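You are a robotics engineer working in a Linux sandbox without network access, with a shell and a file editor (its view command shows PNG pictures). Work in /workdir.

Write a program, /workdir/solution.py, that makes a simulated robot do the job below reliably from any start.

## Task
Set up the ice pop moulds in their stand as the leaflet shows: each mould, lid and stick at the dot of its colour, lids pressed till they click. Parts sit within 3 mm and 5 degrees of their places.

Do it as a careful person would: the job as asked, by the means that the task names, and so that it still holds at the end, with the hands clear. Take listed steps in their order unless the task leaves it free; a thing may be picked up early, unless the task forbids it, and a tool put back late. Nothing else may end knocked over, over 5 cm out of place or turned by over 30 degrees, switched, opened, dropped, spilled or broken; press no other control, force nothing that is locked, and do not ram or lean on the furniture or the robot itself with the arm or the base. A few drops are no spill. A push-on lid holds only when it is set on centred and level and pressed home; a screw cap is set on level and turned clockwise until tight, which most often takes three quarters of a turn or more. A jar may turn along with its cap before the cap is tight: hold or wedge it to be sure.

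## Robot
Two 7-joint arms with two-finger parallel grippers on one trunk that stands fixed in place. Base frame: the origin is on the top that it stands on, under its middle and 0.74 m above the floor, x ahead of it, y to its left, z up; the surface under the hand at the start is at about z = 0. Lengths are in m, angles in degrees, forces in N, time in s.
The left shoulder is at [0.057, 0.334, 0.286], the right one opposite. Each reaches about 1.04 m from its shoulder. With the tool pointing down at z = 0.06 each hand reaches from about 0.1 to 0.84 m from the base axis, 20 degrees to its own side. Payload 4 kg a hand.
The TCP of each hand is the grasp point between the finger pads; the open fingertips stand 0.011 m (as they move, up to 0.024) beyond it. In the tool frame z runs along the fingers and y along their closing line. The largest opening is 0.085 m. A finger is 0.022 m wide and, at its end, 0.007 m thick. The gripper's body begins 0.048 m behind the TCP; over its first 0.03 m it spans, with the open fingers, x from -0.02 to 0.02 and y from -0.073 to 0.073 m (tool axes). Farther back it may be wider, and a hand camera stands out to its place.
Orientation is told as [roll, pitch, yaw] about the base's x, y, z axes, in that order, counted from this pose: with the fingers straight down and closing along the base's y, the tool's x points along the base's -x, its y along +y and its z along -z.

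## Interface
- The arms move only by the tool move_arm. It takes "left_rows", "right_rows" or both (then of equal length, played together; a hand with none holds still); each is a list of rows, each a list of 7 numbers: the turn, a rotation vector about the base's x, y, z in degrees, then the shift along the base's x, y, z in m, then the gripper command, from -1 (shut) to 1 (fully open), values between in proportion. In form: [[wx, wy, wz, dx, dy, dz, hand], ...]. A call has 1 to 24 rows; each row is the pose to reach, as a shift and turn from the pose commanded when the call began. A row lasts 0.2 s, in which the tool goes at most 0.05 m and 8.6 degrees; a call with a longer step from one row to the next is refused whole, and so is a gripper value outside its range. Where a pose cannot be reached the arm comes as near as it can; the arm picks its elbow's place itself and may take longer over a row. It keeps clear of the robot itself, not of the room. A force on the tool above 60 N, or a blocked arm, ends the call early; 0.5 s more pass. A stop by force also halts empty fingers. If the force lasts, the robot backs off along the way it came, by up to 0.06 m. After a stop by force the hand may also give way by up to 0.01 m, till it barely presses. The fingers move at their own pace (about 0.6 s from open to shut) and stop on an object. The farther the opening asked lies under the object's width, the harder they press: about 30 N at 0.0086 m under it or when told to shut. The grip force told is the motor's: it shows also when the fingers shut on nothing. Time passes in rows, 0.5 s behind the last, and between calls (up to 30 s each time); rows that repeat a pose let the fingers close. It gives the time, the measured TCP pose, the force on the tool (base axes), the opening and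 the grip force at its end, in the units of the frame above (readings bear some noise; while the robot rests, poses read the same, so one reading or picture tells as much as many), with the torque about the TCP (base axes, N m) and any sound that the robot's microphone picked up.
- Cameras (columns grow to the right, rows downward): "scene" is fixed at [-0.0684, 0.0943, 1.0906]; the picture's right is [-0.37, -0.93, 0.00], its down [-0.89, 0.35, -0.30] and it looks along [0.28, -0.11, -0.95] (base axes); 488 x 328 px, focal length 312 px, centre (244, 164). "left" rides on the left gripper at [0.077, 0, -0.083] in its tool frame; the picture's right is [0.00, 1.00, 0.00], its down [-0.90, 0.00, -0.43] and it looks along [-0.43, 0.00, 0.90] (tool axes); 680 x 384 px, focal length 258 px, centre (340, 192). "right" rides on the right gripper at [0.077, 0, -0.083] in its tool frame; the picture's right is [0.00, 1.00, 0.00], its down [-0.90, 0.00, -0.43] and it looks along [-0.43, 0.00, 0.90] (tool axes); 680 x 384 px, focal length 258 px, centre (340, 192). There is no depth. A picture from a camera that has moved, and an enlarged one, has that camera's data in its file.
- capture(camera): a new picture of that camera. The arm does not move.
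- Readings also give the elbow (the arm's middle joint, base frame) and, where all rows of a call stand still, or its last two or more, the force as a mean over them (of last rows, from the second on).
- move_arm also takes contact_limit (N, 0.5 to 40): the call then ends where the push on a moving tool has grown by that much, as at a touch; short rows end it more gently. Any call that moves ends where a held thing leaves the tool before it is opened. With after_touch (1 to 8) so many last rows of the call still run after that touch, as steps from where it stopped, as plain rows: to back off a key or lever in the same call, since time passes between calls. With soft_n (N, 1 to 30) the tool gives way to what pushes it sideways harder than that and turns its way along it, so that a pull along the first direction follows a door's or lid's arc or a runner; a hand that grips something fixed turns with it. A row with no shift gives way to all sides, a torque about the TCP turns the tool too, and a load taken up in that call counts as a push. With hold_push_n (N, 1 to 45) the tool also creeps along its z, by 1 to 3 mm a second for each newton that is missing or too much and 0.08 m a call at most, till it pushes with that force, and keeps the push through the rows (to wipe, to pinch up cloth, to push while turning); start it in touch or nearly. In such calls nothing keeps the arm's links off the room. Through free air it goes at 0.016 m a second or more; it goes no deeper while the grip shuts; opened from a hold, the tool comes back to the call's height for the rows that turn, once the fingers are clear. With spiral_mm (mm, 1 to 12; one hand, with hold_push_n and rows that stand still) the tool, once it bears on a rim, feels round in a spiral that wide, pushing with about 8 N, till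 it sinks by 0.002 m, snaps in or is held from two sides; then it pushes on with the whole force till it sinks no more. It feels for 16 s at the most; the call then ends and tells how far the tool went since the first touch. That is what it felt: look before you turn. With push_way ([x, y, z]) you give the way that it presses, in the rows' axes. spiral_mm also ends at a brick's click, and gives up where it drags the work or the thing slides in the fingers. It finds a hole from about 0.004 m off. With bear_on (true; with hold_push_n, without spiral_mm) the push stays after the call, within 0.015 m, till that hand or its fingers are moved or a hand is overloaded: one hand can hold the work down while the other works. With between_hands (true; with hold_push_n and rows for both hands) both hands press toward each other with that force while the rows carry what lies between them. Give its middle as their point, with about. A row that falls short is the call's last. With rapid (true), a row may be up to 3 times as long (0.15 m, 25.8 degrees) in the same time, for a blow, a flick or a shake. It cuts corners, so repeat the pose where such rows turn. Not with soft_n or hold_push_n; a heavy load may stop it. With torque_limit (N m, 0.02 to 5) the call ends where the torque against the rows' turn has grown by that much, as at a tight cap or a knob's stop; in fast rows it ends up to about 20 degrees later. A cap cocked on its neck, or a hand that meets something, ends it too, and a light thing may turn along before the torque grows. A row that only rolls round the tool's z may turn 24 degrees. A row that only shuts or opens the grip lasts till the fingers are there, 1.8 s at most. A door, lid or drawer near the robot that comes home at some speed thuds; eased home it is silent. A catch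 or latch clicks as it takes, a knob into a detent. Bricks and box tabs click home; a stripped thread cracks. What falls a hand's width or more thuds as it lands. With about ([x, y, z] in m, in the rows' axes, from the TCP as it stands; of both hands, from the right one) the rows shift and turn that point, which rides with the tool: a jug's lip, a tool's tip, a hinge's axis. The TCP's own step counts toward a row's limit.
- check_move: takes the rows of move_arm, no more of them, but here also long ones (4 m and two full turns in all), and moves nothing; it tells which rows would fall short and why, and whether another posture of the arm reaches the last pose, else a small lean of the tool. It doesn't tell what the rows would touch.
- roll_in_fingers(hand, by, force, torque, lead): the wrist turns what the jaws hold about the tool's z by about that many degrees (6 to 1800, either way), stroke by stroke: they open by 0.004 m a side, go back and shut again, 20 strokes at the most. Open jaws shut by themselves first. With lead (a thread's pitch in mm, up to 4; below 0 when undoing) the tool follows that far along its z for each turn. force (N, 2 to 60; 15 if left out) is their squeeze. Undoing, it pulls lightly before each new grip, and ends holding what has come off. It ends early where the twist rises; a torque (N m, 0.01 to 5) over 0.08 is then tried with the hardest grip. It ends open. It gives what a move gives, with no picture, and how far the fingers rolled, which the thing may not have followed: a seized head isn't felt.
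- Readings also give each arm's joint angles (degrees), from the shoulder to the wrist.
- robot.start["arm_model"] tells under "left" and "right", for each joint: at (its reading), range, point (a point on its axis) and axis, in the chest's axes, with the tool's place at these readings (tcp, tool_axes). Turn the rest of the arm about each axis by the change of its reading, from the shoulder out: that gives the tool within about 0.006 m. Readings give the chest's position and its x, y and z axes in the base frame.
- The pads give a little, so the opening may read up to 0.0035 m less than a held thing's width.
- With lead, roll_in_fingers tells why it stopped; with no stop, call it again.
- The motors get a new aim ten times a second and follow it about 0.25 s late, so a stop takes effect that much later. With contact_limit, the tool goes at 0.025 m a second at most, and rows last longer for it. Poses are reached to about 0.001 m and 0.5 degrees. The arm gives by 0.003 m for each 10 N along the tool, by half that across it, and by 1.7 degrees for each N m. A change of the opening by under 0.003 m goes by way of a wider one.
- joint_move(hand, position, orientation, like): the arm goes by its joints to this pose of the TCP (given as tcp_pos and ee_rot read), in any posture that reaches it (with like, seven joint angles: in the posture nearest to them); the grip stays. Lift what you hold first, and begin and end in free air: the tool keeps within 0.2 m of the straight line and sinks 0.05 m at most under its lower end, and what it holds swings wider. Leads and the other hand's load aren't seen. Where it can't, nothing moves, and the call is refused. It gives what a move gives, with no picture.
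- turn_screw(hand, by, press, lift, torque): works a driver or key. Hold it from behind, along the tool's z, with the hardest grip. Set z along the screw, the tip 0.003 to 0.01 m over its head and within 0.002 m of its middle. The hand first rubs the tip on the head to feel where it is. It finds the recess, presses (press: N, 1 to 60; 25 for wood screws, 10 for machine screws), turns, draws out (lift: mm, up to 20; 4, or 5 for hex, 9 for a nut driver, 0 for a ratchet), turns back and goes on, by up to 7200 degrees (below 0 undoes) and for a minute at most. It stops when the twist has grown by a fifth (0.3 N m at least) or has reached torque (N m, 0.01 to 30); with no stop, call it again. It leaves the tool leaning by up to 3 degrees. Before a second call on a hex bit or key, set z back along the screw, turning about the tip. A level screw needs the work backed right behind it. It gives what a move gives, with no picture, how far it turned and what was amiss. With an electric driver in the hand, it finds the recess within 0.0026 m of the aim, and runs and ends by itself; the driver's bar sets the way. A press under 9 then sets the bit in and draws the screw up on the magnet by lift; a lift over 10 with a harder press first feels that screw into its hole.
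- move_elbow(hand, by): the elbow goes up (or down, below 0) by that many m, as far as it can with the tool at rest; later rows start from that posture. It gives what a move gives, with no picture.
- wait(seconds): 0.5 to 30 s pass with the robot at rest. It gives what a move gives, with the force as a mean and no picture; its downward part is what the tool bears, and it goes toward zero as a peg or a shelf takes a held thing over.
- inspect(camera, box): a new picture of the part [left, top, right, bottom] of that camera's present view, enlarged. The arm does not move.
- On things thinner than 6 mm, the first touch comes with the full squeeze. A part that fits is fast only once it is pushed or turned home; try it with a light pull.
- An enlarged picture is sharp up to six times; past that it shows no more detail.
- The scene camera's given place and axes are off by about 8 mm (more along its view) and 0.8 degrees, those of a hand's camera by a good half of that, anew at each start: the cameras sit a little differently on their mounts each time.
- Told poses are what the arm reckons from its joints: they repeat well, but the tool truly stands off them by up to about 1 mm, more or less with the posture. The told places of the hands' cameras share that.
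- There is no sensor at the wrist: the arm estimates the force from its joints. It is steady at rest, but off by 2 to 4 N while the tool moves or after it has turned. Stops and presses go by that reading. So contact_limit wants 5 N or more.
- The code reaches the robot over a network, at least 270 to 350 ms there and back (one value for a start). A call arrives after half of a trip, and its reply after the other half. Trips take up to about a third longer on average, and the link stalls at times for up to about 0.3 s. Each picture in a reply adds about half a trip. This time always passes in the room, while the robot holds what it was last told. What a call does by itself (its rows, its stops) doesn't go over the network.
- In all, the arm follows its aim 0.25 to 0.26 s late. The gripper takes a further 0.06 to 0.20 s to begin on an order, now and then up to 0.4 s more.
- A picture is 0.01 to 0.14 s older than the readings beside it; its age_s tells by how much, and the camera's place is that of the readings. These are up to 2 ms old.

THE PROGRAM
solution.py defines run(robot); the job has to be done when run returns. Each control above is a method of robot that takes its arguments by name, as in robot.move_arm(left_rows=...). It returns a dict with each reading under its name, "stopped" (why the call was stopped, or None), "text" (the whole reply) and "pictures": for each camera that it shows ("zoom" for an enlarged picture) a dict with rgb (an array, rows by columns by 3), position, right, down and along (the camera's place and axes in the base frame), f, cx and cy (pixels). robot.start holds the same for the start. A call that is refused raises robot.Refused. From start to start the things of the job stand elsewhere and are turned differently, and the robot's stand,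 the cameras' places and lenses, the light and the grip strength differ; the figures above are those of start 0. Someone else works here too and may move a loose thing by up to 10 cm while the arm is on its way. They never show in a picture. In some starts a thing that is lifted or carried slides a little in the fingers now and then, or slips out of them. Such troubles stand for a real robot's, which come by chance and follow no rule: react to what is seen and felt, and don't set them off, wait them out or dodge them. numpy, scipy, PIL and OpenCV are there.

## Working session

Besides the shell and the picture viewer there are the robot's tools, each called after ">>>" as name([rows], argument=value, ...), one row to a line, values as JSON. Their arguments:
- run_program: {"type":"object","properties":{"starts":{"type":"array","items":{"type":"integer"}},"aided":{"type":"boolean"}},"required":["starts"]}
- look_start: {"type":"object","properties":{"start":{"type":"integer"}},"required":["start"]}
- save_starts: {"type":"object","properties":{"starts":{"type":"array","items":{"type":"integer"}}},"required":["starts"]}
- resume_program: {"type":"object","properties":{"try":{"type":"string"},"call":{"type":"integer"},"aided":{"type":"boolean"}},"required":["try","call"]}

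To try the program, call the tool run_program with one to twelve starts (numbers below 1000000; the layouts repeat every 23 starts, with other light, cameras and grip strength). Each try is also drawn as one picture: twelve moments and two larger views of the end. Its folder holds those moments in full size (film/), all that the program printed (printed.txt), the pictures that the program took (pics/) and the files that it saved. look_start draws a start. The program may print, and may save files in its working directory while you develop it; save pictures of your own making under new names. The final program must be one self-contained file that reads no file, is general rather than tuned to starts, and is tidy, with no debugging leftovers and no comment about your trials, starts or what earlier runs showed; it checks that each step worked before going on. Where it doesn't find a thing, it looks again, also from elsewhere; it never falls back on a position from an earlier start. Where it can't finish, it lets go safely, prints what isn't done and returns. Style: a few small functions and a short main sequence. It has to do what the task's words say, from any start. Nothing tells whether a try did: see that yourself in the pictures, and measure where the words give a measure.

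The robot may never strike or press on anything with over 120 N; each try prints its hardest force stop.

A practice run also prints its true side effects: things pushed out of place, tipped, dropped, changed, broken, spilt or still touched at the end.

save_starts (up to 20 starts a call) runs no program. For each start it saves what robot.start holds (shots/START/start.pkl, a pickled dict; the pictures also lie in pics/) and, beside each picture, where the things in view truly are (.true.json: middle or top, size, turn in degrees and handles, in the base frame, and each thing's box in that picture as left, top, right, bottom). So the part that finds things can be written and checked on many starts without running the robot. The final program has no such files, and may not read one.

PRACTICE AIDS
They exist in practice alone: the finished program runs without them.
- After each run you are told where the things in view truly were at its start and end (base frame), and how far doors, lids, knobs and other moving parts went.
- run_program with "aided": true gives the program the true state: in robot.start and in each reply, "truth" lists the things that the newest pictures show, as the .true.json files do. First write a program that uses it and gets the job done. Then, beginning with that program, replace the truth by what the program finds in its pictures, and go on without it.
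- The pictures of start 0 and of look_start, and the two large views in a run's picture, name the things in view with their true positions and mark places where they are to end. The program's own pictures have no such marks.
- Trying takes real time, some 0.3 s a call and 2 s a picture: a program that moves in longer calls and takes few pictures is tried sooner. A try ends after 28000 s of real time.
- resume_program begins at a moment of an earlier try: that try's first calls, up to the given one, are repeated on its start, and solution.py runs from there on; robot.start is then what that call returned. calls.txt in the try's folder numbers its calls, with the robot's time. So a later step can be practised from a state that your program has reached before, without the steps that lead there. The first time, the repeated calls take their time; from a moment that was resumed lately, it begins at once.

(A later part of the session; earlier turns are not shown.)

```bash
cd /workdir; cat src/i_work.py
```

```text
# ---------------------------------------------------------------- taking and fitting a part

DRAG, TOUCH, PRESS = 5.0, 8.0, 35.0
TRIES, PATIENCE = 10, 20


def sight(scene, hand, part, reach):
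    """Measures a part that lies under the hand; the plate must not match better whole slots further along."""
    view, screens = hand.look(apply(part.pose, part.shape.points)), scene.bodies(part)
    starts = [(raised(part.pose, rise * MM), slack) for rise, slack in ((0, 1), (0, 5), (2, 5), (-2, 5))]
    pose, share = best_fit(settle(part.shape, start, [view], reach, part.kind.doubt, screens, slack)
                           for start, slack in starts)
    rivals = [pose @ shift(slots * SLOT_PITCH * MM) for slots in (-2, -1, 1, 2) if part is scene.plate]
    least = max([0.6] + [settle(part.shape, rival, [view], 3, 1, screens)[1] - 0.03 for rival in rivals])
    if share < least or part.paint_seen(pose, [view], screens)[0] < 0.3:
        part.pose = None
        raise Trouble("it is not where it was")
    part.pose = pose


def squared(held):
    """A part's pose in the tool frame, moved to lie flat against the pads and midway between them."""
    axis = held[:3, np.abs(held[1, :3]).argmax()]
    held = held.copy()
    held[:3, :3] = Rotation.from_rotvec(np.cross(axis * np.sign(axis[1]), [0, 1, 0])).as_matrix() @ held[:3, :3]
    held[1, 3] = 0.0
    return held


def check_hold(hand, plan):
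    if abs(hand.opening - plan.grasp.width) > 4 * MM:
        raise Trouble("it is not between the fingers")


def approach(scene, part, plan):
    """Brings the hand to above a part, and measures the part from there."""
    hand = plan.space.hand
    scene.park(scene.other(hand))
    hand.set_opening(plan.opening)
    scene.travel(hand, raised(part.pose @ plan.grasp.tool, HOVER, plan.way))
    sight(scene, hand, part, 8)


def drag(scene, part, plan):
    """Sets the shut fingers on a part and draws it along the table."""
    hand, step = plan.space.hand, plan.goal @ inv(part.pose)
    approach(scene, part, plan)
    touch = part.pose @ plan.grasp.tool
    hand.follow([raised(touch, 0.03, plan.way), raised(touch, 0.005), raised(touch, -0.006)], contact_limit=TOUCH)
    if gap(hand.pose, touch)[0] > 5 * MM:
        raise Trouble("the fingers don't come to bear on it")
    hand.follow([step @ hand.pose], speed=0.1, hold_push_n=DRAG, push_way=[0, 0, -1])
    hand.rise(HOVER)


def fetch(scene, part, plan):
    """Takes a part up, by pictures from above it and from around it."""
    hand, tool = plan.space.hand, plan.grasp.tool
    approach(scene, part, plan)
    hand.follow([raised(part.pose @ tool, 0.03, plan.way), part.pose @ tool], contact_limit=TOUCH)
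    sight(scene, hand, part, 3)
    if gap(hand.pose, part.pose @ tool)[0] > 1.2 * MM:
        hand.follow([part.pose @ tool], contact_limit=TOUCH)
    if gap(hand.pose, part.pose @ tool)[0] > 3 * MM:
        raise Trouble("the fingers don't get round it")
    hand.load, hand.held = part, squared(inv(hand.pose) @ part.pose)
    part.origin, part.pose = part.pose, None
    hand.set_opening(0.0)
    check_hold(hand, plan)
    step = way_out(plan, part.origin, part.shape.skin)
    if step.any():
        hand.go([raised(hand.pose, 2 * MM), raised(shift(*step) @ hand.pose, 2 * MM)], contact_limit=TOUCH)
        part.origin = shift(*step) @ part.origin
    hand.go([raised(hand.pose, LIFT, plan.way)], speed=0.5)
    check_hold(hand, plan)


def measure_load(hand, view):
    """Finds how the part sits in the fingers, where it may have slid and turned."""
    pivot = view.tool @ shift(0, 0, tip_reach(hand.opening) - 6 * MM)
    last = inv(pivot) @ view.tool @ squared(hand.held)
    starts = [(0, None)] + [(angle, [10, 0, 10, 0, 5, 0]) for angle in (0, 8, -8, 16, -16, 25, -25, 35, -35)]
    pose, share = best_fit(fit(hand.load.shape, pivot @ turn("y", angle) @ last, [view], [3, 0.7, 3, 0.5, 4, 0.4],
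                               search, (), pivot) for angle, search in starts)
    if share < 0.65:
        raise Trouble("it doesn't show clearly in the fingers")
    hand.held = inv(view.tool) @ pose
    view.screens.append((hand.load.shape, pose))


def set_down(scene, plan, goal):
    """Lowers the held part onto the table, or back to where it was taken from, and lets go."""
    hand = plan.space.hand
    scene.travel(hand, raised(goal @ inv(hand.held), HOVER))
    check_hold(hand, plan)
    with contextlib.suppress(Trouble):
        measure_load(hand, hand.look(apply(hand.pose @ hand.held, hand.load.shape.points)))
    hand.follow([raised(goal @ inv(hand.held), height) for height in (0.04, -0.002)], contact_limit=TOUCH)
    hand.release(plan.opening)


def sight_stand(scene, hand, vantages):
    """Measures the stand from the given tool poses."""
    views = []
    for vantage in vantages:
        scene.travel(hand, vantage)
        views.append(hand.look())
        views[-1].screens.append((hand.load.shape, hand.pose @ hand.held))
    pose, share = settle(scene.rack().shape, scene.stand.pose, views, 8, 3, scene.bodies(scene.stand, *scene.seated()))
    if share < 0.45:
        raise Trouble("the stand is not where it was")
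    scene.place(scene.stand, pose)


def line_up(scene, part, plan):
    """Brings the held part to just above its support, by pictures of both; returns the pose it is to reach."""
    hand, support = plan.space.hand, part.support
    seat = inv(support.home) @ part.home if support is not scene.stand else part.home

    def over(height):
        return raised(base @ seat, part.kind.depth + height) @ inv(hand.held)

    base = support.pose
    sight_stand(scene, hand, plan.space.side_steps(over(0.035), base) if part is scene.plate else [over(0.035)])
    base, views = support.pose, []
    scene.travel(hand, over(0.035))
    for attempt in range(5):
        check_hold(hand, plan)
        mouth = apply(raised(base @ seat, part.kind.depth), ring(0, 50, 70))
        views.append(hand.look(np.vstack([apply(hand.pose @ hand.held, part.shape.points), mouth])))
        measure_load(hand, views[-1])
        if part is not scene.plate:
            searches = [None] + [[reach, reach, 0, 0, 0, 0.7 if support is scene.plate else 3] for reach in (3, 7)]
            base, share = best_fit(fit(support.shape, base, views, [2, 2, 0.7, 0.3, 0.3, 2], search,
                                       scene.bodies(support)) for search in searches)
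            if share < 0.65:
                raise Trouble("its place doesn't show clearly")
        miss = apply(over(0.005) @ hand.held, part.shape.points) - apply(hand.pose @ hand.held, part.shape.points)
        if attempt and np.abs(miss[:, :2]).max() < part.kind.play:
            break
        hand.go([over(0.012), over(0.005)], contact_limit=TOUCH)
    return base @ seat


def insert(scene, part, plan):
    """Lowers the held part into its place and presses a lid till it clicks; returns the pose it has reached."""
    hand = plan.space.hand
    seat = line_up(scene, part, plan)
    home, hand.clicked = seat @ inv(hand.held), False
    hand.follow([raised(home, -0.006)], contact_limit=TOUCH)
    check_hold(hand, plan)
    if hand.pose[2, 3] > home[2, 3] + min(part.kind.depth / 2, 5 * MM) and not hand.clicked:
        raise Trouble("it doesn't go in")
    if part.shape is LID:
        touch = hand.pose
        hand.follow([raised(touch, -0.016)], contact_limit=PRESS / 2 if hand.clicked else PRESS)
        hand.follow([touch])
        if not hand.clicked:
            raise Trouble("it doesn't click")
    return seat


def is_at(pose, seat):
    return pose is not None and any(gap(pose, goal)[0] < 3 * MM and gap(pose, goal)[1] < 4
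                                    for goal in (seat, seat @ HALF_TURN))


def check_seat(scene, hand, part, seat):
    """Looks whether a part that was let go sits in its place; in doubt, from several sides."""
    view, screens = hand.look(apply(seat, part.shape.points)), scene.bodies(part)
    pose, share = best_fit(fit(part.shape, seat, [view], [1, 1, 2, 1, 1, 2], search, screens)
                           for search in (None, [3, 3, 5, 0, 0, 0]))
    if share < 0.6 or not is_at(pose, seat):
        pose = scene.examine(part, seat)
    if pose is None and part.paint_seen(seat, [view], screens)[0] > 0.5:
        pose = seat
    if not is_at(pose, seat):
        part.pose = pose
        raise Trouble("it doesn't sit in its place")


def fit_in(scene, part, plan):
    """Puts the held part in its place, with a second go if need be, lets go and checks that it stays there."""
    hand = plan.space.hand
    part.home = inv(scene.stand.pose) @ plan.goal
    try:
        seat = insert(scene, part, plan)
    except Trouble:
        check_hold(hand, plan)
        hand.rise(max(0.0, plan.goal[2, 3] + part.kind.depth + 0.035 - (hand.pose @ hand.held)[2, 3]))
        seat = insert(scene, part, plan)
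    hand.set_opening(plan.grasp.width + RELEASE)
    hand.load, part.pose = None, seat
    hand.follow([raised(hand.pose, LIFT)], speed=0.6)
    check_seat(scene, hand, part, seat)
    part.seated = True


def let_go(scene, plan):
    """After a mishap: puts back what the hand still holds, or else down, and draws the open hand away."""
    hand = plan.space.hand
    part = hand.load
    with contextlib.suppress(Trouble):
        if part:
            check_hold(hand, plan)
            set_down(scene, plan, part.origin)
            part.pose = part.origin
            return
    with contextlib.suppress(Trouble):
        if hand.load and hand.opening > 2 * MM:
            hand.follow([raised(hand.pose, -part.shape.lowest(hand.pose @ hand.held))], contact_limit=TOUCH)
    with contextlib.suppress(Trouble):
        hand.release(plan.opening)


def install(scene, part):
    """Brings a part to its place; after each mishap the table is looked over and a new plan is made."""
    failed, unsure = [], False
    for _ in range(TRIES):
        if scene.mishaps >= PATIENCE:
            return
        plan = None
        try:
            if unsure or part.pose is None:
                scene.search()
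            if part.pose is None:
                raise Trouble("it is not to be seen")
            plan, direct = choose(scene.spaces(part), part, scene.stand.pose @ part.home, failed)
            if plan.grasp.width == 0:
                drag(scene, part, plan)
            else:
                fetch(scene, part, plan)
                if direct:
                    return fit_in(scene, part, plan)
                set_down(scene, plan, plan.goal)
            part.pose, unsure = scene.examine(part, plan.goal), False
        except Trouble as trouble:
            print(f"{part.name}: {trouble}")
            scene.mishaps += 1
            if plan is None and (unsure or part.pose is None):
                return
            unsure = True
            if plan:
                let_go(scene, plan)
                failed.append(plan)


def run(robot):
    scene = Scene(robot)
    try:
        scene.first_survey()
        for stage in scene.stages:
            for part in stage + stage:
                if not part.seated and (part is scene.plate or part.support.seated):
                    install(scene, part)
        for hand in scene.hands:
            scene.park(hand)
    except Trouble as trouble:
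        print(f"Stopped: {trouble}")
    undone = [part.name for part in scene.parts if not part.seated]
    print("Not in place: " + ", ".join(undone) if undone else "All parts are in place.")
```

```bash
cd /workdir; cat src/f_hand.py src/d_kin.py; cat src/h_scene.py
```

```text
# ---------------------------------------------------------------- moving a hand

class Trouble(Exception):
    """A step did not work out; things have to be looked at and planned anew."""


class Refusal(Trouble):
    """The robot would not make a move."""


def spaced(poses, speed):
    """Poses one row apart along a path, with a soft start and stop."""
    steps = [step_of(inv(a) @ b) for a, b in zip(poses, poses[1:])]
    efforts = [max(np.linalg.norm(s[:3]) / 0.046, np.linalg.norm(s[3:]) / (8 * DEG), 1e-6) / speed for s in steps]
    marks = np.r_[0, np.cumsum(efforts)]
    count = int(np.ceil(marks[-1] + 1.2)) if marks[-1] > 0.4 else 1
    paces = np.minimum(1, 0.4 + 0.6 * np.minimum(np.arange(count), np.arange(count)[::-1]))
    result = []
    for mark in marks[-1] * np.cumsum(paces) / paces.sum():
        i = min(np.searchsorted(marks, mark, "right") - 1, len(steps) - 1)
        result.append(poses[i] @ nudge(steps[i] * (mark - marks[i]) / efforts[i]))
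    return result


class Hand:
    """One arm with its gripper and camera.

    `load` is the part that it holds, `held` that part's pose in the tool frame, `trail` the postures of its last route.
    """

    def __init__(self, robot, name):
        self.robot, self.name, self.side = robot, name, SIDE[name]
        self.correction, self.balance, self.mounts = np.eye(4), np.ones(3), []
        self.grip, self.load, self.held, self.clicked, self.trail = 1.0, None, None, False, []
        self.lens = View(robot.start["pictures"][name])
        self.note(robot.start)

    def note(self, reply):
        self.pose = shift(*reply[self.name + "_tcp_pos"])
        self.pose[:3, :3] = Rotation.from_euler("xyz", reply[self.name + "_ee_rot"], degrees=True).as_matrix()
        self.pose = self.reading = self.pose @ DOWN
        self.joints = np.array(reply[self.name + "_joint angles"])
        self.opening = reply[self.name + "_opening"]
        self.clicked |= any(line.startswith("heard") and ("snap" in line or "click" in line)
                            for line in reply["text"].splitlines())

    def call(self, control, **arguments):
        try:
            return getattr(self.robot, control)(**arguments)
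        except self.robot.Refused as refusal:
            raise Refusal(f"the robot refuses: {refusal}") from refusal

    def order(self, control, **arguments):
        """Calls a control that moves the arm; tells whether the arm got to the end unhindered."""
        reply = self.call(control, **arguments)
        self.note(reply)
        if "left the tool" in (reply["stopped"] or ""):
            raise Trouble("it slipped out of the fingers")
        return not reply["stopped"] and "out of reach" not in reply["text"]

    def rows(self, start, poses):
        turns = [Rotation.from_matrix(p[:3, :3] @ start[:3, :3].T).as_rotvec(degrees=True) for p in poses]
        return {self.name + "_rows": [[*map(float, np.r_[w, p[:3, 3] - start[:3, 3]]), self.grip]
                                      for w, p in zip(turns, poses)]}

    def follow(self, path, speed=1.0, **options):
        """Goes through the poses of `path`; tells whether it got to the end unhindered."""
        poses = [self.pose] + spaced([self.pose, *path], speed)
        for first in range(0, len(poses) - 1, 20):
            if not self.order("move_arm", **self.rows(poses[first], poses[first + 1:first + 21]), **options):
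                return False
        self.pose = path[-1]
        return True

    def go(self, path, **options):
        if not self.follow(path, **options):
            raise Trouble(f"the {self.name} hand was held up")

    def rise(self, height):
        self.follow([raised(self.pose, height)])

    def swing(self, joints):
        """Takes up a posture by moving the joints or, if the robot won't, by leading the tool the same way."""
        pose = forward(self.side, joints)[0] @ DOWN
        angles = Rotation.from_matrix(pose[:3, :3]).as_euler("xyz", degrees=True)
        try:
            if not self.order("joint_move", hand=self.name, position=pose[:3, 3].tolist(),
                              orientation=angles.tolist(), like=joints.tolist()):
                raise Trouble(f"the {self.name} hand was held up")
        except Refusal:
            self.go([forward(self.side, step)[0] for step in joint_steps(self.joints, joints)], speed=0.6)

    def set_opening(self, width):
        self.grip = float(np.clip(2 * width / FULL_OPENING - 1, -1, 1))
        self.follow([self.pose])

    def release(self, opening):
        """Opens the fingers and draws them back."""
        self.set_opening(opening)
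        self.load = None
        self.follow([self.pose @ shift(z=-0.05)], speed=0.6)

    def body(self):
        return fingers(round(self.opening / MM)), self.pose

    def skin(self):
        """Points all over the hand and its load, in the tool frame."""
        load = [apply(self.held, self.load.shape.skin)] if self.load else []
        return np.vstack([self.body()[0].skin, HAND_BACK.skin, *load])

    def box_around(self, points):
        self.lens.camera = self.pose @ MOUNT @ self.correction
        pixels, size = self.lens.project(points), np.array(self.lens.rgb.shape[1::-1])
        low, high = np.clip([pixels.min(0) - 14, pixels.max(0) + 14], 0, size)
        extent = size * np.clip(((high - low) / size).max(), 0.22, 1)
        corner = np.clip((low + high - extent) / 2, 0, size - extent)
        return [int(value) for value in np.r_[corner, corner + extent]]

    def look(self, points=None):
        """A new view, enlarged to the given points if there are any."""
        if points is None:
            picture = self.call("capture", camera=self.name)["pictures"][self.name]
        else:
            picture = self.call("inspect", camera=self.name, box=self.box_around(points))["pictures"]["zoom"]
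        self.mounts.append(apply(inv(self.reading), np.array(picture["position"])))
        view = View(picture, np.median(self.mounts, axis=0))
        self.pose = view.tool
        view.camera, view.screens = view.nominal @ self.correction, [self.body()]
        view.classify(self.balance)
        return view


# ---------------------------------------------------------------- the arms' geometry

SIDE = {"left": 1, "right": -1}
UPPER_ARM, FOREARM, HAND = 0.4208, 0.3143, 0.3095
JOINT_LIMITS = np.array([165, 115, 165, 141, 165, 112, 160])


def shoulder(side):
    return np.array([0.06, 0.33 * side, 0.285])


def rot(axis, degrees):
    c, s = np.cos(degrees * DEG), np.sin(degrees * DEG)
    return np.array([[c, 0, s], [0, 1, 0], [-s, 0, c]] if axis == "y" else [[c, -s, 0], [s, c, 0], [0, 0, 1]])


def forward(side, joints):
    """The tool's pose, and the places of shoulder, elbow and wrist, at these joint angles."""
    q = joints * [-side, 1, side, 1, side, 1, side]
    upper = rot("z", q[0]) @ rot("y", q[1])
    lower = upper @ rot("z", q[2]) @ rot("y", q[3])
    elbow = shoulder(side) + UPPER_ARM * upper[:, 2]
    wrist = elbow + FOREARM * lower[:, 2]
    tool = np.eye(4)
    tool[:3, :3] = lower @ rot("z", q[4]) @ rot("y", q[5]) @ rot("z", q[6] + 180)
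    tool[:3, 3] = wrist + HAND * tool[:3, 2]
    return tool, np.array([shoulder(side), elbow, wrist])


def backward(side, tool, swivel=0.0):
    """Joint angles for a tool pose, the elbow `swivel` degrees off upright; None if out of reach."""
    line = tool[:3, 3] - HAND * tool[:3, 2] - shoulder(side)
    length = np.linalg.norm(line)
    if not 0.2 < length < UPPER_ARM + FOREARM - 0.012:
        return None
    ahead = line / length
    aside = unit(np.cross(UP, ahead))
    outward = np.cos(swivel * DEG) * np.cross(ahead, aside) + np.sin(swivel * DEG) * aside
    cosine = (UPPER_ARM ** 2 + length ** 2 - FOREARM ** 2) / (2 * UPPER_ARM * length)
    upper = cosine * ahead + np.sqrt(1 - cosine ** 2) * outward
    sense = 1 if upper[:2] @ ahead[:2] >= 0 else -1
    q = [np.arctan2(sense * upper[1], sense * upper[0]) / DEG, sense * np.arccos(upper[2]) / DEG]
    frame = rot("z", q[0]) @ rot("y", q[1])
    for direction in (unit(line - UPPER_ARM * upper), tool[:3, 2]):
        x, y, z = frame.T @ direction
        q += [np.arctan2(y, x) / DEG, np.arccos(np.clip(z, -1, 1)) / DEG]
        frame = frame @ rot("z", q[-2]) @ rot("y", q[-1])
    x, y, _ = frame.T @ tool[:3, 0]
    joints = np.array(q + [np.arctan2(-y, -x) / DEG]) * [-side, 1, side, 1, side, 1, side]
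    return joints if (np.abs(joints) <= JOINT_LIMITS).all() else None


def joint_steps(start, end):
    return np.linspace(start, end, 2 + int(np.abs(end - start).max() / 4))[1:]


def upright_tool(x, y, z, yaw):
    return shift(x, y, z) @ turn("z", yaw) @ DOWN


# ---------------------------------------------------------------- what stands where

KINDS = {"plate": Kind(PLATE, 1.7, {0: 58}, 4.5, {0: 58}, [("y", 0, 0)], depth=12, play=0.8, doubt=2),
         "mould": Kind(MOULD, 74, {0: 50, 90: 29}, 78, {0: 50, 90: 29}, [("y", 0, 0)], depth=72, play=0.8, doubt=8),
         "lid": Kind(LID, 11.2, {90: 14, 0: 24}, 8, {0: 50, 90: 29},
                     [("y", 0, 0), ("x", 38, 0), ("y", 38, 0), ("y", 122, 122)], depth=6, play=0.6, doubt=10),
         "stick": Kind(STICK, 89, {90: 6.4, 0: 14}, 95, {90: 6.4, 0: 14}, [], depth=74, play=1.2, doubt=1)}
SEAT_HEIGHTS = {"plate": 0.074, "mould": 0.011, "lid": 0.089, "stick": 0.037}
STATIONS = [[(0.36, 0.33, 90), (0.36, 0.2, 180), (0.36, 0.05, -90), (0.38, -0.1, 90)],
            [(0.28, 0.12, 130), (0.55, 0.05, -110), (0.58, 0.3, 180), (0.32, 0.42, -110)]]
VANTAGES = [shift(-0.03, 0.13, -0.2), shift(-0.08, 0, -0.18), shift(-0.03, -0.13, -0.2), shift(0.09, 0, -0.19)]


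class Part(Thing):
    """A thing to be fitted onto its `support`; `home` is its place in the stand's frame."""

    def __init__(self, name, paint, support):
        self.kind = KINDS[name.split()[-1]]
        super().__init__(name, self.kind.shape, [paint])
        self.support, self.seated, self.origin = support, False, None
        self.home = shift(0, POST_Y * MM, SEAT_HEIGHTS[name.split()[-1]])


class Scene:
    """The two hands, the things on the table and where each was last seen."""

    def __init__(self, robot):
        self.hands = [Hand(robot, name) for name in SIDE]
        self.leaflet = Thing("leaflet", LEAFLET, [LIGHT, GREY], EASEL)
        self.stand = Thing("stand", STAND, [DARK, GREY])
        self.block = Thing("block", BLOCK, [WOOD])
        self.plate = Part("plate", LIGHT, self.stand)
        self.stages, supports = [[self.plate]], [self.plate] * 6
        for kind in ("mould", "lid", "stick"):
            supports = [Part(f"{colour} {kind}", paint, supports[paint]) for paint, colour in enumerate(COLOURS)]
            self.stages.append(supports)
        self.parts = sum(self.stages, [])
        self.things = [self.leaflet, self.plate, self.stand, self.block] + self.parts[1:]
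        self.outline, self.slots, self.mishaps = np.array([[1.0, 0.0, -2.0]]), None, 0

    def bodies(self, *without):
        return COLUMNS + [(t.bulk, t.pose) for t in self.things if t.pose is not None and t not in without]

    def seated(self):
        return [part for part in self.parts if part.seated]

    def missing(self):
        return [thing for thing in self.things if thing.pose is None]

    def rack(self):
        """The stand with all that is seated in it, as one thing."""
        shape = joined([(STAND, np.eye(4))] + [(part.shape, part.home) for part in self.seated()])
        return Thing("rack", shape, self.stand.paints + [part.paints[0] for part in self.seated()])

    def place(self, thing, pose):
        """Notes a thing's new pose; what is seated goes with the stand."""
        thing.pose = pose
        for part in self.seated():
            part.pose = self.stand.pose @ part.home

    def other(self, hand):
        return self.hands[hand is self.hands[0]]

    def spaces(self, *without):
        """The room that each hand has while the other one is parked."""
        return [Space(hand, self.bodies(*without), PARKED, self.outline) for hand in self.hands]

    def travel(self, hand, goal):
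        """Brings a hand to a tool pose: straight up over the loose things, across by the joints, straight down."""
        distance, angle = gap(hand.pose, goal)
        if distance > 0.03 or angle > 8:
            space = Space(hand, self.bodies(), self.other(hand).joints, self.outline)
            rise = space.free_rise(hand.pose, CRUISE)
            if rise > 5 * MM:
                hand.rise(rise)
            hand.trail = space.route(goal)
            for joints in hand.trail[1:]:
                hand.swing(joints)
        distance, angle = gap(hand.pose, goal)
        if distance > 3 * MM or angle > 1:
            hand.go([goal])

    def park(self, hand):
        pose = forward(hand.side, PARKED)[0]
        if gap(hand.pose, pose)[0] > 0.03:
            self.travel(hand, pose)

    def visit(self, hand, tools, points=None):
        """Views from those of the tool poses that the hand can get to."""
        self.park(self.other(hand))
        views = []
        for tool in tools:
            with contextlib.suppress(Trouble):
                self.travel(hand, tool)
                views.append(hand.look(points))
        return views

    def stations(self, hand, places):
        """Tool poses high above the table, for wide views."""
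        tools = [upright_tool(x, y * hand.side, 0.38, yaw * hand.side) for x, y, yaw in places]
        return [tool for tool in tools if overhang(self.outline, tool[:3, 3]) < -0.07]

    def locate(self, thing, views):
        """The pose of a thing that stands upright on the table, or of a stick in its block; None if not found."""
        screens = self.bodies(thing)
        if thing.shape is STICK:
            beds = [] if self.block.pose is None else [self.block.pose @ bed for bed in STICK_BEDS]
            return best_match(thing, beds, views, screens, 0.5)
        last = [] if thing.pose is None else [levelled(thing.pose, 0)]
        if thing is self.stand:
            rack, screens = self.rack(), self.bodies(thing, *self.seated())
            guesses = [guess @ twist for guess in likely_poses(rack, views, screens, self.outline)
                       for twist in (np.eye(4), HALF_TURN)]
            guesses = [guess for guess in guesses if not last or gap(guess, thing.pose)[1] < 90]
            return best_match(rack, last + guesses, views, screens)
        pose = best_match(thing, last + likely_poses(thing, views, screens, self.outline), views, screens)
        if thing is self.block and pose is not None:
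            return under_sticks(pose, views, self.bodies(thing, *self.stages[-1]))
        return pose

    def namesakes(self, part):
        """The bodies that show a part's paint without being that part."""
        things = [t for t in self.things if t is not part and t.pose is not None]
        bodies = [(t.shape, t.pose) for t in things if t is self.leaflet or t.paints == part.paints]
        if part is not self.plate:
            bodies.append((DOT, self.stand.pose @ shift(*part.home[:2, 3])))
        return bodies + COLUMNS

    def examine(self, part, guess):
        """Looks closely at where a part may be, from several sides; returns its pose, however it lies, or None."""
        centre, reach = apply(guess, part.shape.middle), part.shape.radius + 0.02
        options = []
        for space, yaw in itertools.product(self.spaces(), range(0, 360, 45)):
            tools = [upright_tool(*centre, yaw) @ vantage for vantage in VANTAGES]
            costs = np.minimum([space.view_cost(tool) for tool in tools], 6)
            options.append((costs.sum(), space.hand, list(itertools.compress(tools, costs < 6))))
        _, hand, tools = min(options, key=lambda option: option[0] + (option[1].pose[2, 3] > 0.5))
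        hand.set_opening(FULL_OPENING)
        views = self.visit(hand, tools, centre + reach * np.vstack([np.eye(3), -np.eye(3)]))
        return any_pose(part, guess, views, self.bodies(part), self.namesakes(part)) if len(views) > 1 else None

    def in_doubt(self, thing, views):
        """Whether the views show a thing's place well, but not the thing in it; a holder is always in doubt."""
        screens = self.bodies(thing, *self.seated()) if thing is self.stand else self.bodies(thing)
        if thing.paint_seen(thing.pose, views, screens)[1] <= 150:
            return False
        return thing in (self.stand, self.block) or best_match(thing, [thing.pose], views, screens, 1.0) is None

    def review(self, views):
        """Checks the loose things against new views: finds moved furniture anew and forgets moved parts."""
        for thing in self.things:
            if thing in self.parts:
                if thing.pose is not None and not thing.seated and self.in_doubt(thing, views):
                    thing.pose = None
            elif thing.pose is None or self.in_doubt(thing, views):
                pose = self.locate(thing, views)
                if pose is not None:
                    self.place(thing, pose)

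    def learn_slots(self, views):
        """Gives each part the slot that has the dot of its colour, if the views show the dots."""
        if self.slots is None and self.stand.pose is not None:
            self.slots = read_dots(self.stand.pose, views, self.bodies(self.stand))
            for part in self.parts[1:] * (self.slots is not None):
                part.home[0, 3] = SLOT_X[self.slots[part.paints[0]]] * MM

    def find(self, part, views):
        """The pose of a part that may have been moved or dropped; None if it isn't found."""
        upright = self.locate(part, views)
        if part.shape is STICK and upright is not None:
            return upright
        places = stray_paint(part, views, self.namesakes(part), self.outline)
        for guess in [upright] * (upright is not None) + [shift(*place - part.shape.middle) for place in places]:
            pose = self.examine(part, guess)
            if pose is not None:
                return pose
        return None

    def search(self):
        """Looks the table over, from more and more places till everything is found."""
        views, first = [], min(self.hands, key=lambda hand: hand.pose[2, 3])
        for places, hand in itertools.product(STATIONS, (first, self.other(first))):
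            views += self.visit(hand, self.stations(hand, places))
            if not views:
                continue
            self.review(views)
            self.learn_slots(views)
            for part in self.parts:
                if part.pose is None and self.slots is not None:
                    part.pose = self.find(part, views)
            if not self.missing():
                return

    def first_tour(self, hand):
        """A hand's views of the table and of its own pads, by which it learns how its camera sits and sees."""
        tools, fits = self.stations(hand, STATIONS[0]), []
        views = self.visit(hand, tools)
        for tool in reversed(tools):
            self.travel(hand, tool)
            close_up = hand.look(apply(hand.pose, pads(hand.opening + 0.02).points))
            close_up.screens = []
            fits.append((*fit_pads(close_up, hand.opening), close_up))
            if fits[-1][1] > 0.75:
                break
        hand.correction, _, close_up = max(fits, key=lambda entry: entry[1])
        hand.balance = colour_balance(views)
        for view in views:
            view.camera = view.nominal @ hand.correction
            view.classify(hand.balance)
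        return views, close_up

    def first_survey(self):
        """Tours the table with both hands, calibrates their cameras and finds the things."""
        for hand in self.hands:
            hand.rise(0.4 - hand.pose[2, 3])
            hand.set_opening(0.05)
        for hand in sorted(self.hands, key=lambda h: -h.side * h.pose[1, 3]):
            hand.swing(PARKED)
        tours, close_ups = zip(*[self.first_tour(hand) for hand in self.hands])
        views = tours[0] + tours[1]
        self.outline = table_outline(views)
        for thing in (self.leaflet, self.plate, self.stand):
            thing.pose = self.locate(thing, views)
        gauges = [(t.shape, t.pose) for t in (self.plate, self.stand) if t.pose is not None]
        for hand, own, close_up in zip(self.hands, tours, close_ups):
            hand.correction = calibrate(hand.correction, close_up, hand.opening, gauges, own)
            for view in own:
                view.camera = view.nominal @ hand.correction
        for thing in self.missing():
            thing.pose = self.locate(thing, views)
        self.learn_slots(views)
        if self.slots is None or any(thing not in self.parts for thing in self.missing()):
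            self.search()
        if self.slots is None:
            raise Trouble("the stand and its dots are not found")
```

```bash
cd /workdir; ls runs/030_start269/pics | tail -30; for f in $(ls runs/030_start269/pics/*.json | tail -8); do echo $f; cat $f | tr -d ' \n' | cut -c1-420; echo; done; sed -n 225,246p runs/030_start269/calls.txt; ls dev; ls runs/030_start269/film
```

```text
250_left.json
250_left.png
257_zoom.json
257_zoom.png
259_zoom.json
259_zoom.png
266_right.json
266_right.png
267_zoom.json
267_zoom.png
269_zoom.json
269_zoom.png
274_zoom.json
274_zoom.png
282_zoom.json
282_zoom.png
284_zoom.json
284_zoom.png
293_zoom.json
293_zoom.png
301_left.json
301_left.png
304_left.json
304_left.png
307_left.json
307_left.png
310_left.json
310_left.png
319_zoom.json
319_zoom.png
runs/030_start269/pics/282_zoom.json
{"position":[-0.0094,-0.146,0.1326],"right":[0.8986,0.4387,0.0031],"down":[0.2832,-0.5853,0.7597],"along":[0.3351,-0.6818,-0.6503],"f":1169.4,"cx":344.5,"cy":359.7,"age_s":0.048}

runs/030_start269/pics/284_zoom.json
{"position":[-0.0095,-0.1455,0.0831],"right":[0.8986,0.4387,-0.005],"down":[0.2881,-0.5814,0.7609],"along":[0.3309,-0.6852,-0.6488],"f":1165.3,"cx":349.0,"cy":58.7,"age_s":0.023}

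runs/030_start269/pics/293_zoom.json
{"position":[-0.0105,-0.148,0.1332],"right":[0.898,0.4401,-0.0016],"down":[0.2865,-0.5817,0.7612],"along":[0.3341,-0.684,-0.6485],"f":1165.3,"cx":349.0,"cy":63.2,"age_s":0.031}

runs/030_start269/pics/301_left.json
{"position":[0.3603,0.2515,0.4637],"right":[-1.0,0.0027,-0.0001],"down":[0.0024,0.9023,0.4311],"along":[0.0012,0.4311,-0.9023],"f":257.9,"cx":340.0,"cy":192.0,"age_s":0.036}

runs/030_start269/pics/304_left.json
{"position":[0.4374,0.1998,0.4628],"right":[0.0004,-1.0,0.0003],"down":[-0.9036,-0.0002,0.4283],"along":[-0.4283,-0.0004,-0.9036],"f":257.9,"cx":340.0,"cy":192.0,"age_s":0.023}

runs/030_start269/pics/307_left.json
{"position":[0.3612,0.1263,0.4635],"right":[1.0,-0.0044,-0.0013],"down":[-0.0034,-0.9023,0.431],"along":[-0.0031,-0.431,-0.9023],"f":257.9,"cx":340.0,"cy":192.0,"age_s":0.053}

runs/030_start269/pics/310_left.json
{"position":[0.3803,-0.1784,0.4628],"right":[-1.0,-0.0043,-0.0049],"down":[-0.006,0.9017,0.4322],"along":[0.0026,0.4322,-0.9017],"f":257.9,"cx":340.0,"cy":192.0,"age_s":0.052}

runs/030_start269/pics/319_zoom.json
{"position":[-0.0147,-0.1397,0.1104],"right":[0.8991,0.4376,-0.0013],"down":[0.2137,-0.4365,0.8739],"along":[0.3818,-0.7861,-0.4861],"f":1169.4,"cx":330.9,"cy":432.3,"age_s":0.028}

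225 467.8 s joint_move
226 468.9 s move_arm
227 469.2 s capture
228 470.0 s inspect
229 472.6 s move_arm
230 473.0 s inspect
231 477.9 s move_arm
232 479.2 s move_arm
233 480.7 s move_arm
234 481.0 s inspect
235 483.9 s joint_move
236 486.5 s joint_move
237 487.7 s move_arm
238 490.0 s joint_move
239 495.3 s joint_move
240 498.5 s joint_move
241 500.1 s move_arm
242 500.5 s inspect
243 503.6 s move_arm
244 503.9 s inspect
245 505.8 s move_arm
246 507.5 s move_arm
a.png
b.png
ba.py
base0.py
build.sh
c1.py
cal.py
cal0.pkl
cal2.py
cal3.py
cal4.py
cal5.py
cases
cols.pkl
drop.py
dry.py
e1.py
e2.py
e3.py
e4.py
ev.py
f1.py
f2.py
f3.py
f4.py
f5.py
fall.py
final_028.py
final_030.py
forces.py
g1.out
g1.py
g10.py
g2.py
g3.py
g4.py
g5.py
g6.py
g7.py
g7a.out
g7b.out
g8.py
g9.py
k1.py
layouts.png
leaf.json
logw.py
m0a.png
m0b.png
m1a.png
m1b.png
m2a.png
m2b.png
mkresume.py
mont.py
move.py
nv.py
o1.py
o2.py
o3.py
o4.py
o5.py
o6.py
om.py
ov.py
p1.py
p2.py
p3.py
p4.py
p5.py
parts_param.py
pd.py
plan_test.py
r1.py
r2.py
r3.py
r4.py
r5.py
r6.py
r7.py
replay.py
snap.py
src_v1
src_v2
src_v3
src_v4
src_v5
src_v6
src_v7
src_v8
src_v9
st.py
state.py
sub.py
t1.py
t15.py
t2.py
t3.py
t4.py
t5.py
t6.py
tools.py
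truth.py
view.py
x1.py
x2.py
x3.py
x4.py
x5.py
x6.py
x7.py
00_0s.png
01_30s.png
02_57s.png
03_94s.png
04_130s.png
05_162s.png
06_208s.png
07_263s.png
08_327s.png
09_431s.png
10_534s.png
11_647s.png
```

```bash
cd /workdir; cat src/a_geometry.py src/b_parts.py; cat dev/build.sh; cat dev/logw.py; cat dev/replay.py
```

```text
"""Sets up the ice pop moulds: the plate on the stand's pegs, then the moulds, the lids and the sticks.

Things are found by their colours in the hand cameras' pictures and measured by fitting their shapes to the edges
seen. Each part is measured again in the fingers, lined up over its place, lowered by touch and looked at.
"""
import collections
import contextlib
import functools
import itertools

import cv2
import numpy as np
from scipy.ndimage import gaussian_filter, gaussian_filter1d, maximum_filter1d
from scipy.optimize import linear_sum_assignment
from scipy.spatial import ConvexHull
from scipy.spatial.transform import Rotation

MM = 0.001
DEG = np.pi / 180
UP = np.array([0.0, 0.0, 1.0])
DOWN = np.diag([-1.0, 1.0, -1.0, 1.0])


# ---------------------------------------------------------------- poses

def shift(x=0.0, y=0.0, z=0.0):
    pose = np.eye(4)
    pose[:3, 3] = x, y, z
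    return pose


def turn(axis, degrees):
    pose = np.eye(4)
    pose[:3, :3] = Rotation.from_euler(axis, degrees, degrees=True).as_matrix()
    return pose


def nudge(step):
    """The pose of a shift (m) followed by a rotation vector (rad)."""
    pose = shift(*step[:3])
    pose[:3, :3] = cv2.Rodrigues(np.array(step[3:], float))[0]
    return pose


def step_of(pose):
    return np.r_[pose[:3, 3], Rotation.from_matrix(pose[:3, :3]).as_rotvec()]


def inv(pose):
    return np.linalg.inv(pose)


def apply(pose, points):
    return points @ pose[:3, :3].T + pose[:3, 3]


def unit(vectors):
    return vectors / (np.linalg.norm(vectors, axis=-1, keepdims=True) + 1e-12)


def raised(pose, height, way=UP):
    return shift(*height * way) @ pose


def yaw_of(pose):
    return np.arctan2(pose[1, 0], pose[0, 0]) / DEG


def levelled(pose, height):
    return shift(*pose[:2, 3], height) @ turn("z", yaw_of(pose))


def tilt_of(pose):
    return np.arccos(np.clip(pose[2, 2], -1, 1)) / DEG


def gap(a, b):
    """Distance (m) and angle (degrees) between two poses."""
    step = step_of(inv(a) @ b)
    return np.linalg.norm(step[:3]), np.linalg.norm(step[3:]) / DEG


# ---------------------------------------------------------------- shapes

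def ring(z, size_x, size_y, radius=0.0, x=0.0, y=0.0):
    """Corners of a level rounded rectangle that is given in mm."""
    count = 1 if radius == 0 else 3 if 2 * radius < min(size_x, size_y) else 6
    points = []
    for quarter, (sx, sy) in enumerate([(1, 1), (-1, 1), (-1, -1), (1, -1)]):
        share = np.linspace(0, 1, count) if count == 3 else (np.arange(count) + 0.5) / count
        for angle in (quarter + share) * np.pi / 2:
            points.append([x + sx * (size_x / 2 - radius) + radius * np.cos(angle),
                           y + sy * (size_y / 2 - radius) + radius * np.sin(angle), z])
    return np.array(points) * MM


class Solid:
    """A convex body between two rings; `rims` tells which of them show as edges."""

    def __init__(self, low, high, rims=(True, True)):
        self.low, self.high, self.rims = low, high, rims
        self.points = np.vstack([low, high])
        self.planes = np.unique(ConvexHull(self.points).equations.round(7), axis=0)
        normals = unit(np.cross(np.roll(low, -1, axis=0) - low, high - low))
        self.sides = normals * np.sign(((low - self.points.mean(0)) * normals).sum(1))[:, None]

    def outline(self, eye):
        """The side edges that form the outline as seen from `eye`."""
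        facing = ((eye - self.low) * self.sides).sum(1) > 0
        edges = facing != np.roll(facing, 1)
        return self.low[edges], self.high[edges]

    def hides(self, eye, points, margin):
        near = self.planes[:, :3] @ eye + self.planes[:, 3] - margin
        far = points @ self.planes[:, :3].T + self.planes[:, 3] - margin
        crossing = near / np.where(near == far, 1e-12, near - far)
        enter = np.where(near > 0, np.where(far < 0, crossing, 2.0), 0.0).max(1)
        leave = np.where((near <= 0) & (far > 0), crossing, 1.0).min(1)
        return enter < leave


def block(z0, z1, size_x, size_y, radius=0.0, x=0.0, y=0.0, rims=(True, True)):
    return Solid(ring(z0, size_x, size_y, radius, x, y), ring(z1, size_x, size_y, radius, x, y), rims)


def along(starts, ends, spacing):
    """Evenly spread points on line segments, with the segments' directions."""
    counts = np.maximum(1, np.round(np.linalg.norm(ends - starts, axis=1) / spacing)).astype(int)
    which = np.repeat(np.arange(len(counts)), counts)
    share = np.concatenate([(np.arange(n) + 0.5) / n for n in counts] + [[]])
    return starts[which] + share[:, None] * (ends - starts)[which], unit(ends - starts)[which]


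class Shape:
    """A thing as convex solids, with `marks`: the rings of holes and prints on its top faces."""

    def __init__(self, solids, marks=(), spacing=1.2 * MM):
        self.solids, self.marks, self.spacing = solids, list(marks), spacing
        self.points = np.vstack([s.points for s in solids])
        self.middle = (self.points.min(0) + self.points.max(0)) / 2
        self.half = np.ptp(self.points, axis=0) / 2
        self.radius = np.linalg.norm(self.half)
        rings = [r for s in solids for r, shows in zip((s.low, s.high), s.rims) if shows] + self.marks
        self.rims = along(np.vstack(rings), np.vstack([np.roll(r, -1, axis=0) for r in rings]), spacing)

    def hides(self, eye, points, margin):
        return np.any([s.hides(eye, points, margin) for s in self.solids], axis=0)

    def distance(self, points):
        """How far the points lie outside the shape, at the least; below zero inside it."""
        return np.min([(points @ s.planes[:, :3].T + s.planes[:, 3]).max(-1) for s in self.solids], axis=0)

    def lowest(self, pose):
        return apply(pose, self.points)[:, 2].min()

    def edges(self, eye):
        """Points on the edges that are visible from `eye`, and the edges' directions."""
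        sides = [along(*s.outline(eye), 1.5 * self.spacing) for s in self.solids]
        points, directions = (np.vstack(column) for column in zip(self.rims, *sides))
        free = ~self.hides(eye, points + unit(eye - points) * 0.4 * MM, -0.02 * MM)
        return points[free], directions[free]

    def skin(self):
        """Points all over the surface; the thinner a solid, the closer they lie."""
        points = []
        for s in self.solids:
            spacing = np.clip(0.45 * np.ptp(s.points, axis=0).min(), 6 * MM, 18 * MM)
            for share in np.linspace(0, 1, int(np.linalg.norm(s.high - s.low, axis=1).max() / spacing) + 2):
                level = s.low + share * (s.high - s.low)
                points += [level, along(level, np.roll(level, -1, axis=0), spacing)[0], level.mean(0)]
        return np.vstack(points)

    def core(self):
        """Points spread through the inside."""
        volumes, random = np.array([ConvexHull(s.points).volume for s in self.solids]), np.random.default_rng(0)
        points = []
        for s in random.choice(self.solids, 150, p=volumes / volumes.sum()):
            level = s.low + random.uniform(0.1, 0.9) * (s.high - s.low)
            rim = random.dirichlet([1, 1]) @ np.roll(level, random.integers(len(level)), axis=0)[:2]
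            points.append(level.mean(0) + 0.85 * np.sqrt(random.uniform()) * (rim - level.mean(0)))
        return np.array(points)


def joined(bodies):
    """One shape made of (shape, pose) pairs."""
    solids = [Solid(apply(pose, s.low), apply(pose, s.high), s.rims) for shape, pose in bodies for s in shape.solids]
    return Shape(solids, [apply(pose, mark) for shape, pose in bodies for mark in shape.marks], 3 * MM)


# ---------------------------------------------------------------- the things of the job (mm)

COLOURS = ("red", "orange", "yellow", "green", "blue", "purple")
SLOT_PITCH = 46.0
SLOT_X = [SLOT_PITCH * (i - 2.5) for i in range(6)]
POST_X, POST_Y = (-150.0, 150.0), 4.0


def post(x):
    return [block(8, 74, 16, 16, 8, x, POST_Y, rims=(False, True)),
            block(74, 83.5, 9.2, 9.2, 4.6, x, POST_Y, rims=(False, False)),
            Solid(ring(83.5, 9.2, 9.2, 4.6, x, POST_Y), ring(86, 6, 6, 3, x, POST_Y), (False, True))]


STAND = Shape([block(0, 6.5, 332, 92, rims=(False, True)), *post(POST_X[0]), *post(POST_X[1])],
              [ring(8.2, 16.3, 16.3, 8.15, x, -35) for x in SLOT_X], 3 * MM)
PLATE = Shape([block(0, 9, 324, 58, rims=(False, True))],
              [ring(9, 25.6, 45.6, x=x) for x in SLOT_X] + [ring(9, 10.2, 10.2, 5.1, x) for x in POST_X], 3 * MM)
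MOULD = Shape([Solid(ring(0, 19.5, 38.3, 3), ring(72, 24.1, 43.6, 3), (True, False)), block(72, 84, 29, 50, 3.6)],
              [ring(84, 19.4, 39.4, 1.8)])
LID = Shape([block(0, 6, 18.5, 37.5, 2, rims=(True, False)), block(6, 10, 29, 50, 3),
             block(10, 22, 14, 24, 2.8, rims=(False, True))], [ring(22, 7, 14.4, 0.8)], 0.9 * MM)
STICK = Shape([Solid(ring(0, 1, 5.7), ring(4, 2.1, 9.7), (True, False)),
               block(4, 74, 2.1, 9.7, rims=(False, False)), block(74, 77, 10, 20, 2),
               block(77, 105.5, 6.4, 14, 2, rims=(False, False)),
               Solid(ring(105.5, 6.4, 14, 2), ring(110, 5, 9.8, 1.5), (False, True))], (), 0.9 * MM)
BLOCK = Shape([block(0, 38.5, 217, 40.4, rims=(False, True))], (), 3 * MM)
LEAFLET = Shape([Solid(ring(0, 421, 1), ring(264, 421, 1, y=149))], (), 8 * MM)
EASEL = Shape([Solid(ring(0, 421, 196, y=97.5), ring(264, 421, 1, y=149))], (), 8 * MM)

DOT = Shape([block(8, 8.4, 17, 17, 8.5, y=-35 - POST_Y)])
DOTS = np.array([[x, -35, 8.2] for x in SLOT_X]) * MM
STICK_PITCH = 36.6 * MM
STICK_BEDS = [shift((i - 2.5) * STICK_PITCH, 0, 5 * MM) for i in range(6)]


# ---------------------------------------------------------------- the robot's own bodies (mm)

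MOUNT = shift(0.0769, 0, -0.0833) @ turn("y", -25.5) @ turn("z", 90)
FULL_OPENING = 0.085
HAND_BACK = Shape([block(-165, -90, 78, 78, 39), block(-116, -75, 66, 28, x=66), block(-120, -75, 30, 44, x=-45),
                   block(-166, -129, 52, 92, x=55)])
BALL = Shape([block(-50, 50, 110, 110, 55)])
MAST = Shape([block(0, 125, 110, 110, 55), block(125, 1100, 44, 44, 22)])
ARM_BASE = Shape([block(0, 150, 116, 116, 58), block(150, 345, 124, 124, 62)])
COLUMNS = [(MAST, np.eye(4)), (ARM_BASE, shift(0.06, 0.33)), (ARM_BASE, shift(0.06, -0.33))]


def tip_reach(opening):
    """How far the fingertips stand beyond the TCP; they swing on an arc."""
    return 0.0244 + np.sqrt(0.05715 ** 2 - (opening / 2 - 0.0065) ** 2) - 0.05715


def pads(opening, layers=((0, 1.55), (1.55, 6.6))):
    """The two finger pads, each a rubber layer on a plate with rounded tips."""
    solids, middle = [], tip_reach(opening) / MM - 18.75
    for side, layer in itertools.product((-1, 1), layers):
        faces = [np.vstack([ring(side * (opening / MM / 2 + depth), 22, 37.5, radius, y=middle)[half]
                            for radius, half in ((4.4, slice(0, 6)), (0.1, slice(6, 12)))])[:, [0, 2, 1]]
                 for depth in layer]
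        solids.append(Solid(*faces, (layer[0] == 0, True)))
    return Shape(solids)


@functools.lru_cache(None)
def fingers(opening_mm):
    """The fingers with their linkage, and the palm."""
    half, tip = opening_mm / 2, tip_reach(opening_mm * MM) / MM
    solids = [block(-90, -62, 40, 90), *pads(opening_mm * MM, [(0, 6.6)]).solids]
    for side in (-1, 1):
        solids += [block(tip - 37.5, tip - 6.5, 16, 6.4, y=side * (half + 9.8)),
                   block(tip - 57, tip - 35.5, 28, 32, y=side * (half + 16)),
                   Solid(ring(-66, 39, 60, y=side * 41), ring(tip - 46, 39, 32, y=side * (half + 17))),
                   block(-90, -66, 39, 40, y=side * 51)]
    return Shape(solids, (), 5 * MM)
#!/bin/bash
cd /workdir; cat src/[a-y]_*.py "$@" > solution.py; python3 -m py_compile solution.py && date


# ==== development logging
import pickle, time, traceback
LOG = []; NOTES = []; CLOCK = [0.0]
def show(T): return f"{(T[:3,3]*1000).round(1).tolist()} r{Rotation.from_matrix(T[:3,:3]).as_euler('xyz',degrees=True).round(1).tolist()}"
def dbg(*a): NOTES.append(f"[{len(LOG)} t{CLOCK[0]:.0f}] " + ' '.join(str(x) for x in a))
def strip(r):
    if not isinstance(r, dict): return r
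    r = dict(r)
    if r.get('pictures'): r['pictures'] = {k: {**p, 'rgb': int(np.asarray(p['rgb']).sum())} for k, p in r['pictures'].items()}
    return r
class Spy:
    def __init__(s, robot): s.robot = robot; s.start = robot.start; s.Refused = robot.Refused
    def __getattr__(s, name):
        def call(**kw):
            try: r = getattr(s.robot, name)(**kw)
            except s.Refused as e:
                LOG.append((name, kw, ('refused', str(e)))); dbg('REFUSED', name, e); raise
            LOG.append((name, kw, strip(r))); CLOCK[0] = r.get('t', CLOCK[0])
            if name in ('move_arm', 'joint_move', 'wait'):
                odd = [l for l in r['text'].split('\n') if not l.startswith(('t:', 'left_', 'right_', 'chest', 'left joints allow', 'right joints allow', 'stops so far', 'hardest press')) and l.strip() and l != r['stopped']]
                h = kw.get('hand') or ('left' if 'left_rows' in kw else 'right')
                if r['stopped'] or odd or 'contact_limit' in kw: dbg('   ', h, kw.get('contact_limit'), r['stopped'], odd, r[h + '_tcp_pos'], 'F', r[h + '_force'], 'w', r[h + '_opening'])
            return r
        return call
def trace(name, fmt, owner=None):
    f = getattr(owner, name) if owner else globals()[name]
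    def g(*a, **k):
        r = f(*a, **k)
        try:
            m = fmt(r, *a, **k)
            if m: dbg(name, m)
        except Exception as e: dbg(name, 'fmt', repr(e))
        return r
    setattr(owner, name, g) if owner else globals().__setitem__(name, g)
NAMES = {id(v): k for k, v in list(globals().items()) if isinstance(v, Shape)}
FITS = []; QUIET = []
def _fit(r, shape, pose, views, spread, search=None, screens=(), frame=None):
    if len(views) < 4 and len(LOG) > 25 and not QUIET:
        FITS.append((len(LOG), NAMES[id(shape)], r[0], r[1], views[-1].camera))
        return f"{NAMES[id(shape)]} v{len(views)} {r[1]:.2f} d{show(inv(pose) @ r[0])}"
class _N(dict):
    def __contains__(s, k): return True
    def __missing__(s, k): return 'other'
NAMES = _N(NAMES)
trace('fit', _fit)
trace('fit_pads', lambda r, *a: f"{show(r[0])} {r[1]:.2f}")
trace('calibrate', lambda r, *a: show(r))
trace('locate', lambda r, s, t, *a, **k: f"{t.name} {None if r is None else show(r)}", Scene)
trace('examine', lambda r, s, t, g: f"{t.name} guess {show(g)} -> {None if r is None else show(r)}", Scene)
trace('review', lambda r, s, v: f"v{len(v)} missing {[t.name for t in s.missing()]}", Scene)
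trace('stray_paint', lambda r, t, *a: f"{t.name} {np.round(r,3).tolist()}")
trace('choose', lambda r, s, p, *a: f"==== {p.name} {r[0].space.hand.name} w{r[0].grasp.width*1000:.0f} o{r[0].opening*1000:.0f} lean{tilt_of(r[0].grasp.tool@DOWN):.0f} cost{r[0].cost:.1f} at {show(p.pose)} {'' if r[1] else 'RELAY '+show(r[0].goal)}")
trace('measure_load', lambda r, h, *a: f"{show(h.held)} q{h.joints.round().tolist()}")
_any = any_pose
def any_pose(thing, guess, views, screens, namesakes):
    QUIET.append(1); r = _any(thing, guess, views, screens, namesakes); QUIET.pop()
    if r is not None:
        p, share = fit(thing.shape, r, views, [.01] * 6, None, screens); dbg('any_pose', len(views), f'{share:.2f} paint {thing.paint_seen(r, views, screens)[0]:.2f} tilt {tilt_of(r):.0f} low {thing.shape.lowest(r)*1000:.1f}')
    return r
_print = print
def print(*a): dbg('PRINT', *a); _print(*a)
_run = run
def run(robot):
    t0 = time.time(); c0 = time.process_time()
    try: _run(Spy(robot))
    except Exception: dbg(traceback.format_exc()); _print(traceback.format_exc()[-600:])
    finally:
        if 'REPLAY' not in globals():
            pickle.dump(dict(start=strip(robot.start), log=LOG, fits=FITS, states=STATES), open('log.pkl', 'wb')); open('notes.txt', 'w').write('\n'.join(NOTES) + '\n')
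        _print(f"t {CLOCK[0]:.0f} real {time.time()-t0:.0f} cpu {time.process_time()-c0:.0f} calls {len(LOG)}")
TRUTH = {}
_call = Spy.__getattr__
def _getattr(s, name):
    call = _call(s, name)
    def c(**kw):
        r = call(**kw)
        if name in ('capture', 'inspect'):
            for t in r.get('truth') or []: TRUTH[t['name']] = t
        LOG[-1][2].pop('truth', None)
        return r
    return c
Spy.__getattr__ = _getattr
def _tr(name):
    t = TRUTH.get({'plate': 'slotted plate'}.get(name, name))
    return None if t is None else f"{(np.array(t['centre'])*1000).round().tolist()} tilt {t.get('tilt')} yaw {t.get('yaw')}"
trace('examine', lambda r, s, t, g: f"   TRUE {_tr(t.name)} got {None if r is None else (apply(r, t.shape.middle)*1000).round().tolist()}", Scene)
STATES = {}
def snapshot(sc):
    return dict(things={t.name: (None if t.pose is None else t.pose.tolist(), getattr(t, 'seated', None), t.home.tolist() if hasattr(t, 'home') else None) for t in sc.things},
                hands=[(h.correction.tolist(), np.array(h.balance, float).tolist(), h.grip) for h in sc.hands], outline=sc.outline.tolist(), slots=[int(s) for s in sc.slots])
_spaces = Scene.spaces
def _sp(self, *w):
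    if self.slots is not None and not any(h.load for h in self.hands): STATES[len(LOG)] = snapshot(self)
    return _spaces(self, *w)
Scene.spaces = _sp
import tools
from ov import *
G=tools.__dict__
class Done(BaseException): pass
class Replay:
    class Refused(Exception): pass
    def __init__(s,run,stop=None): s.r=run; s.start=run.start(); s.i=0; s.stop=len(run.log) if stop is None else stop
    def __getattr__(s,name):
        def call(**kw):
            if s.i>=s.stop or s.r.log[s.i][0]!=name: raise Done(f'{s.i} {name}')
            rep=s.r.log[s.i][2]; s.i+=1
            if isinstance(rep,tuple): raise s.Refused(rep[1])
            rep=dict(rep)
            if name in('capture','inspect'): rep['pictures']={k:s.r.pic(s.i-1) for k in rep['pictures']}
            return rep
        return call
def replay(name,stop=None):
    """returns the locals of the frames at the stop, innermost last, by function name"""
    robot=Replay(Run(name),stop)
    try: G['run'](robot)
    except (Done,Exception) as e:
        print('stopped',robot.i,repr(e)); tb=e.__traceback__; fr={}
        while tb: fr[tb.tb_frame.f_code.co_name]=dict(tb.tb_frame.f_locals); tb=tb.tb_next
        return fr
```

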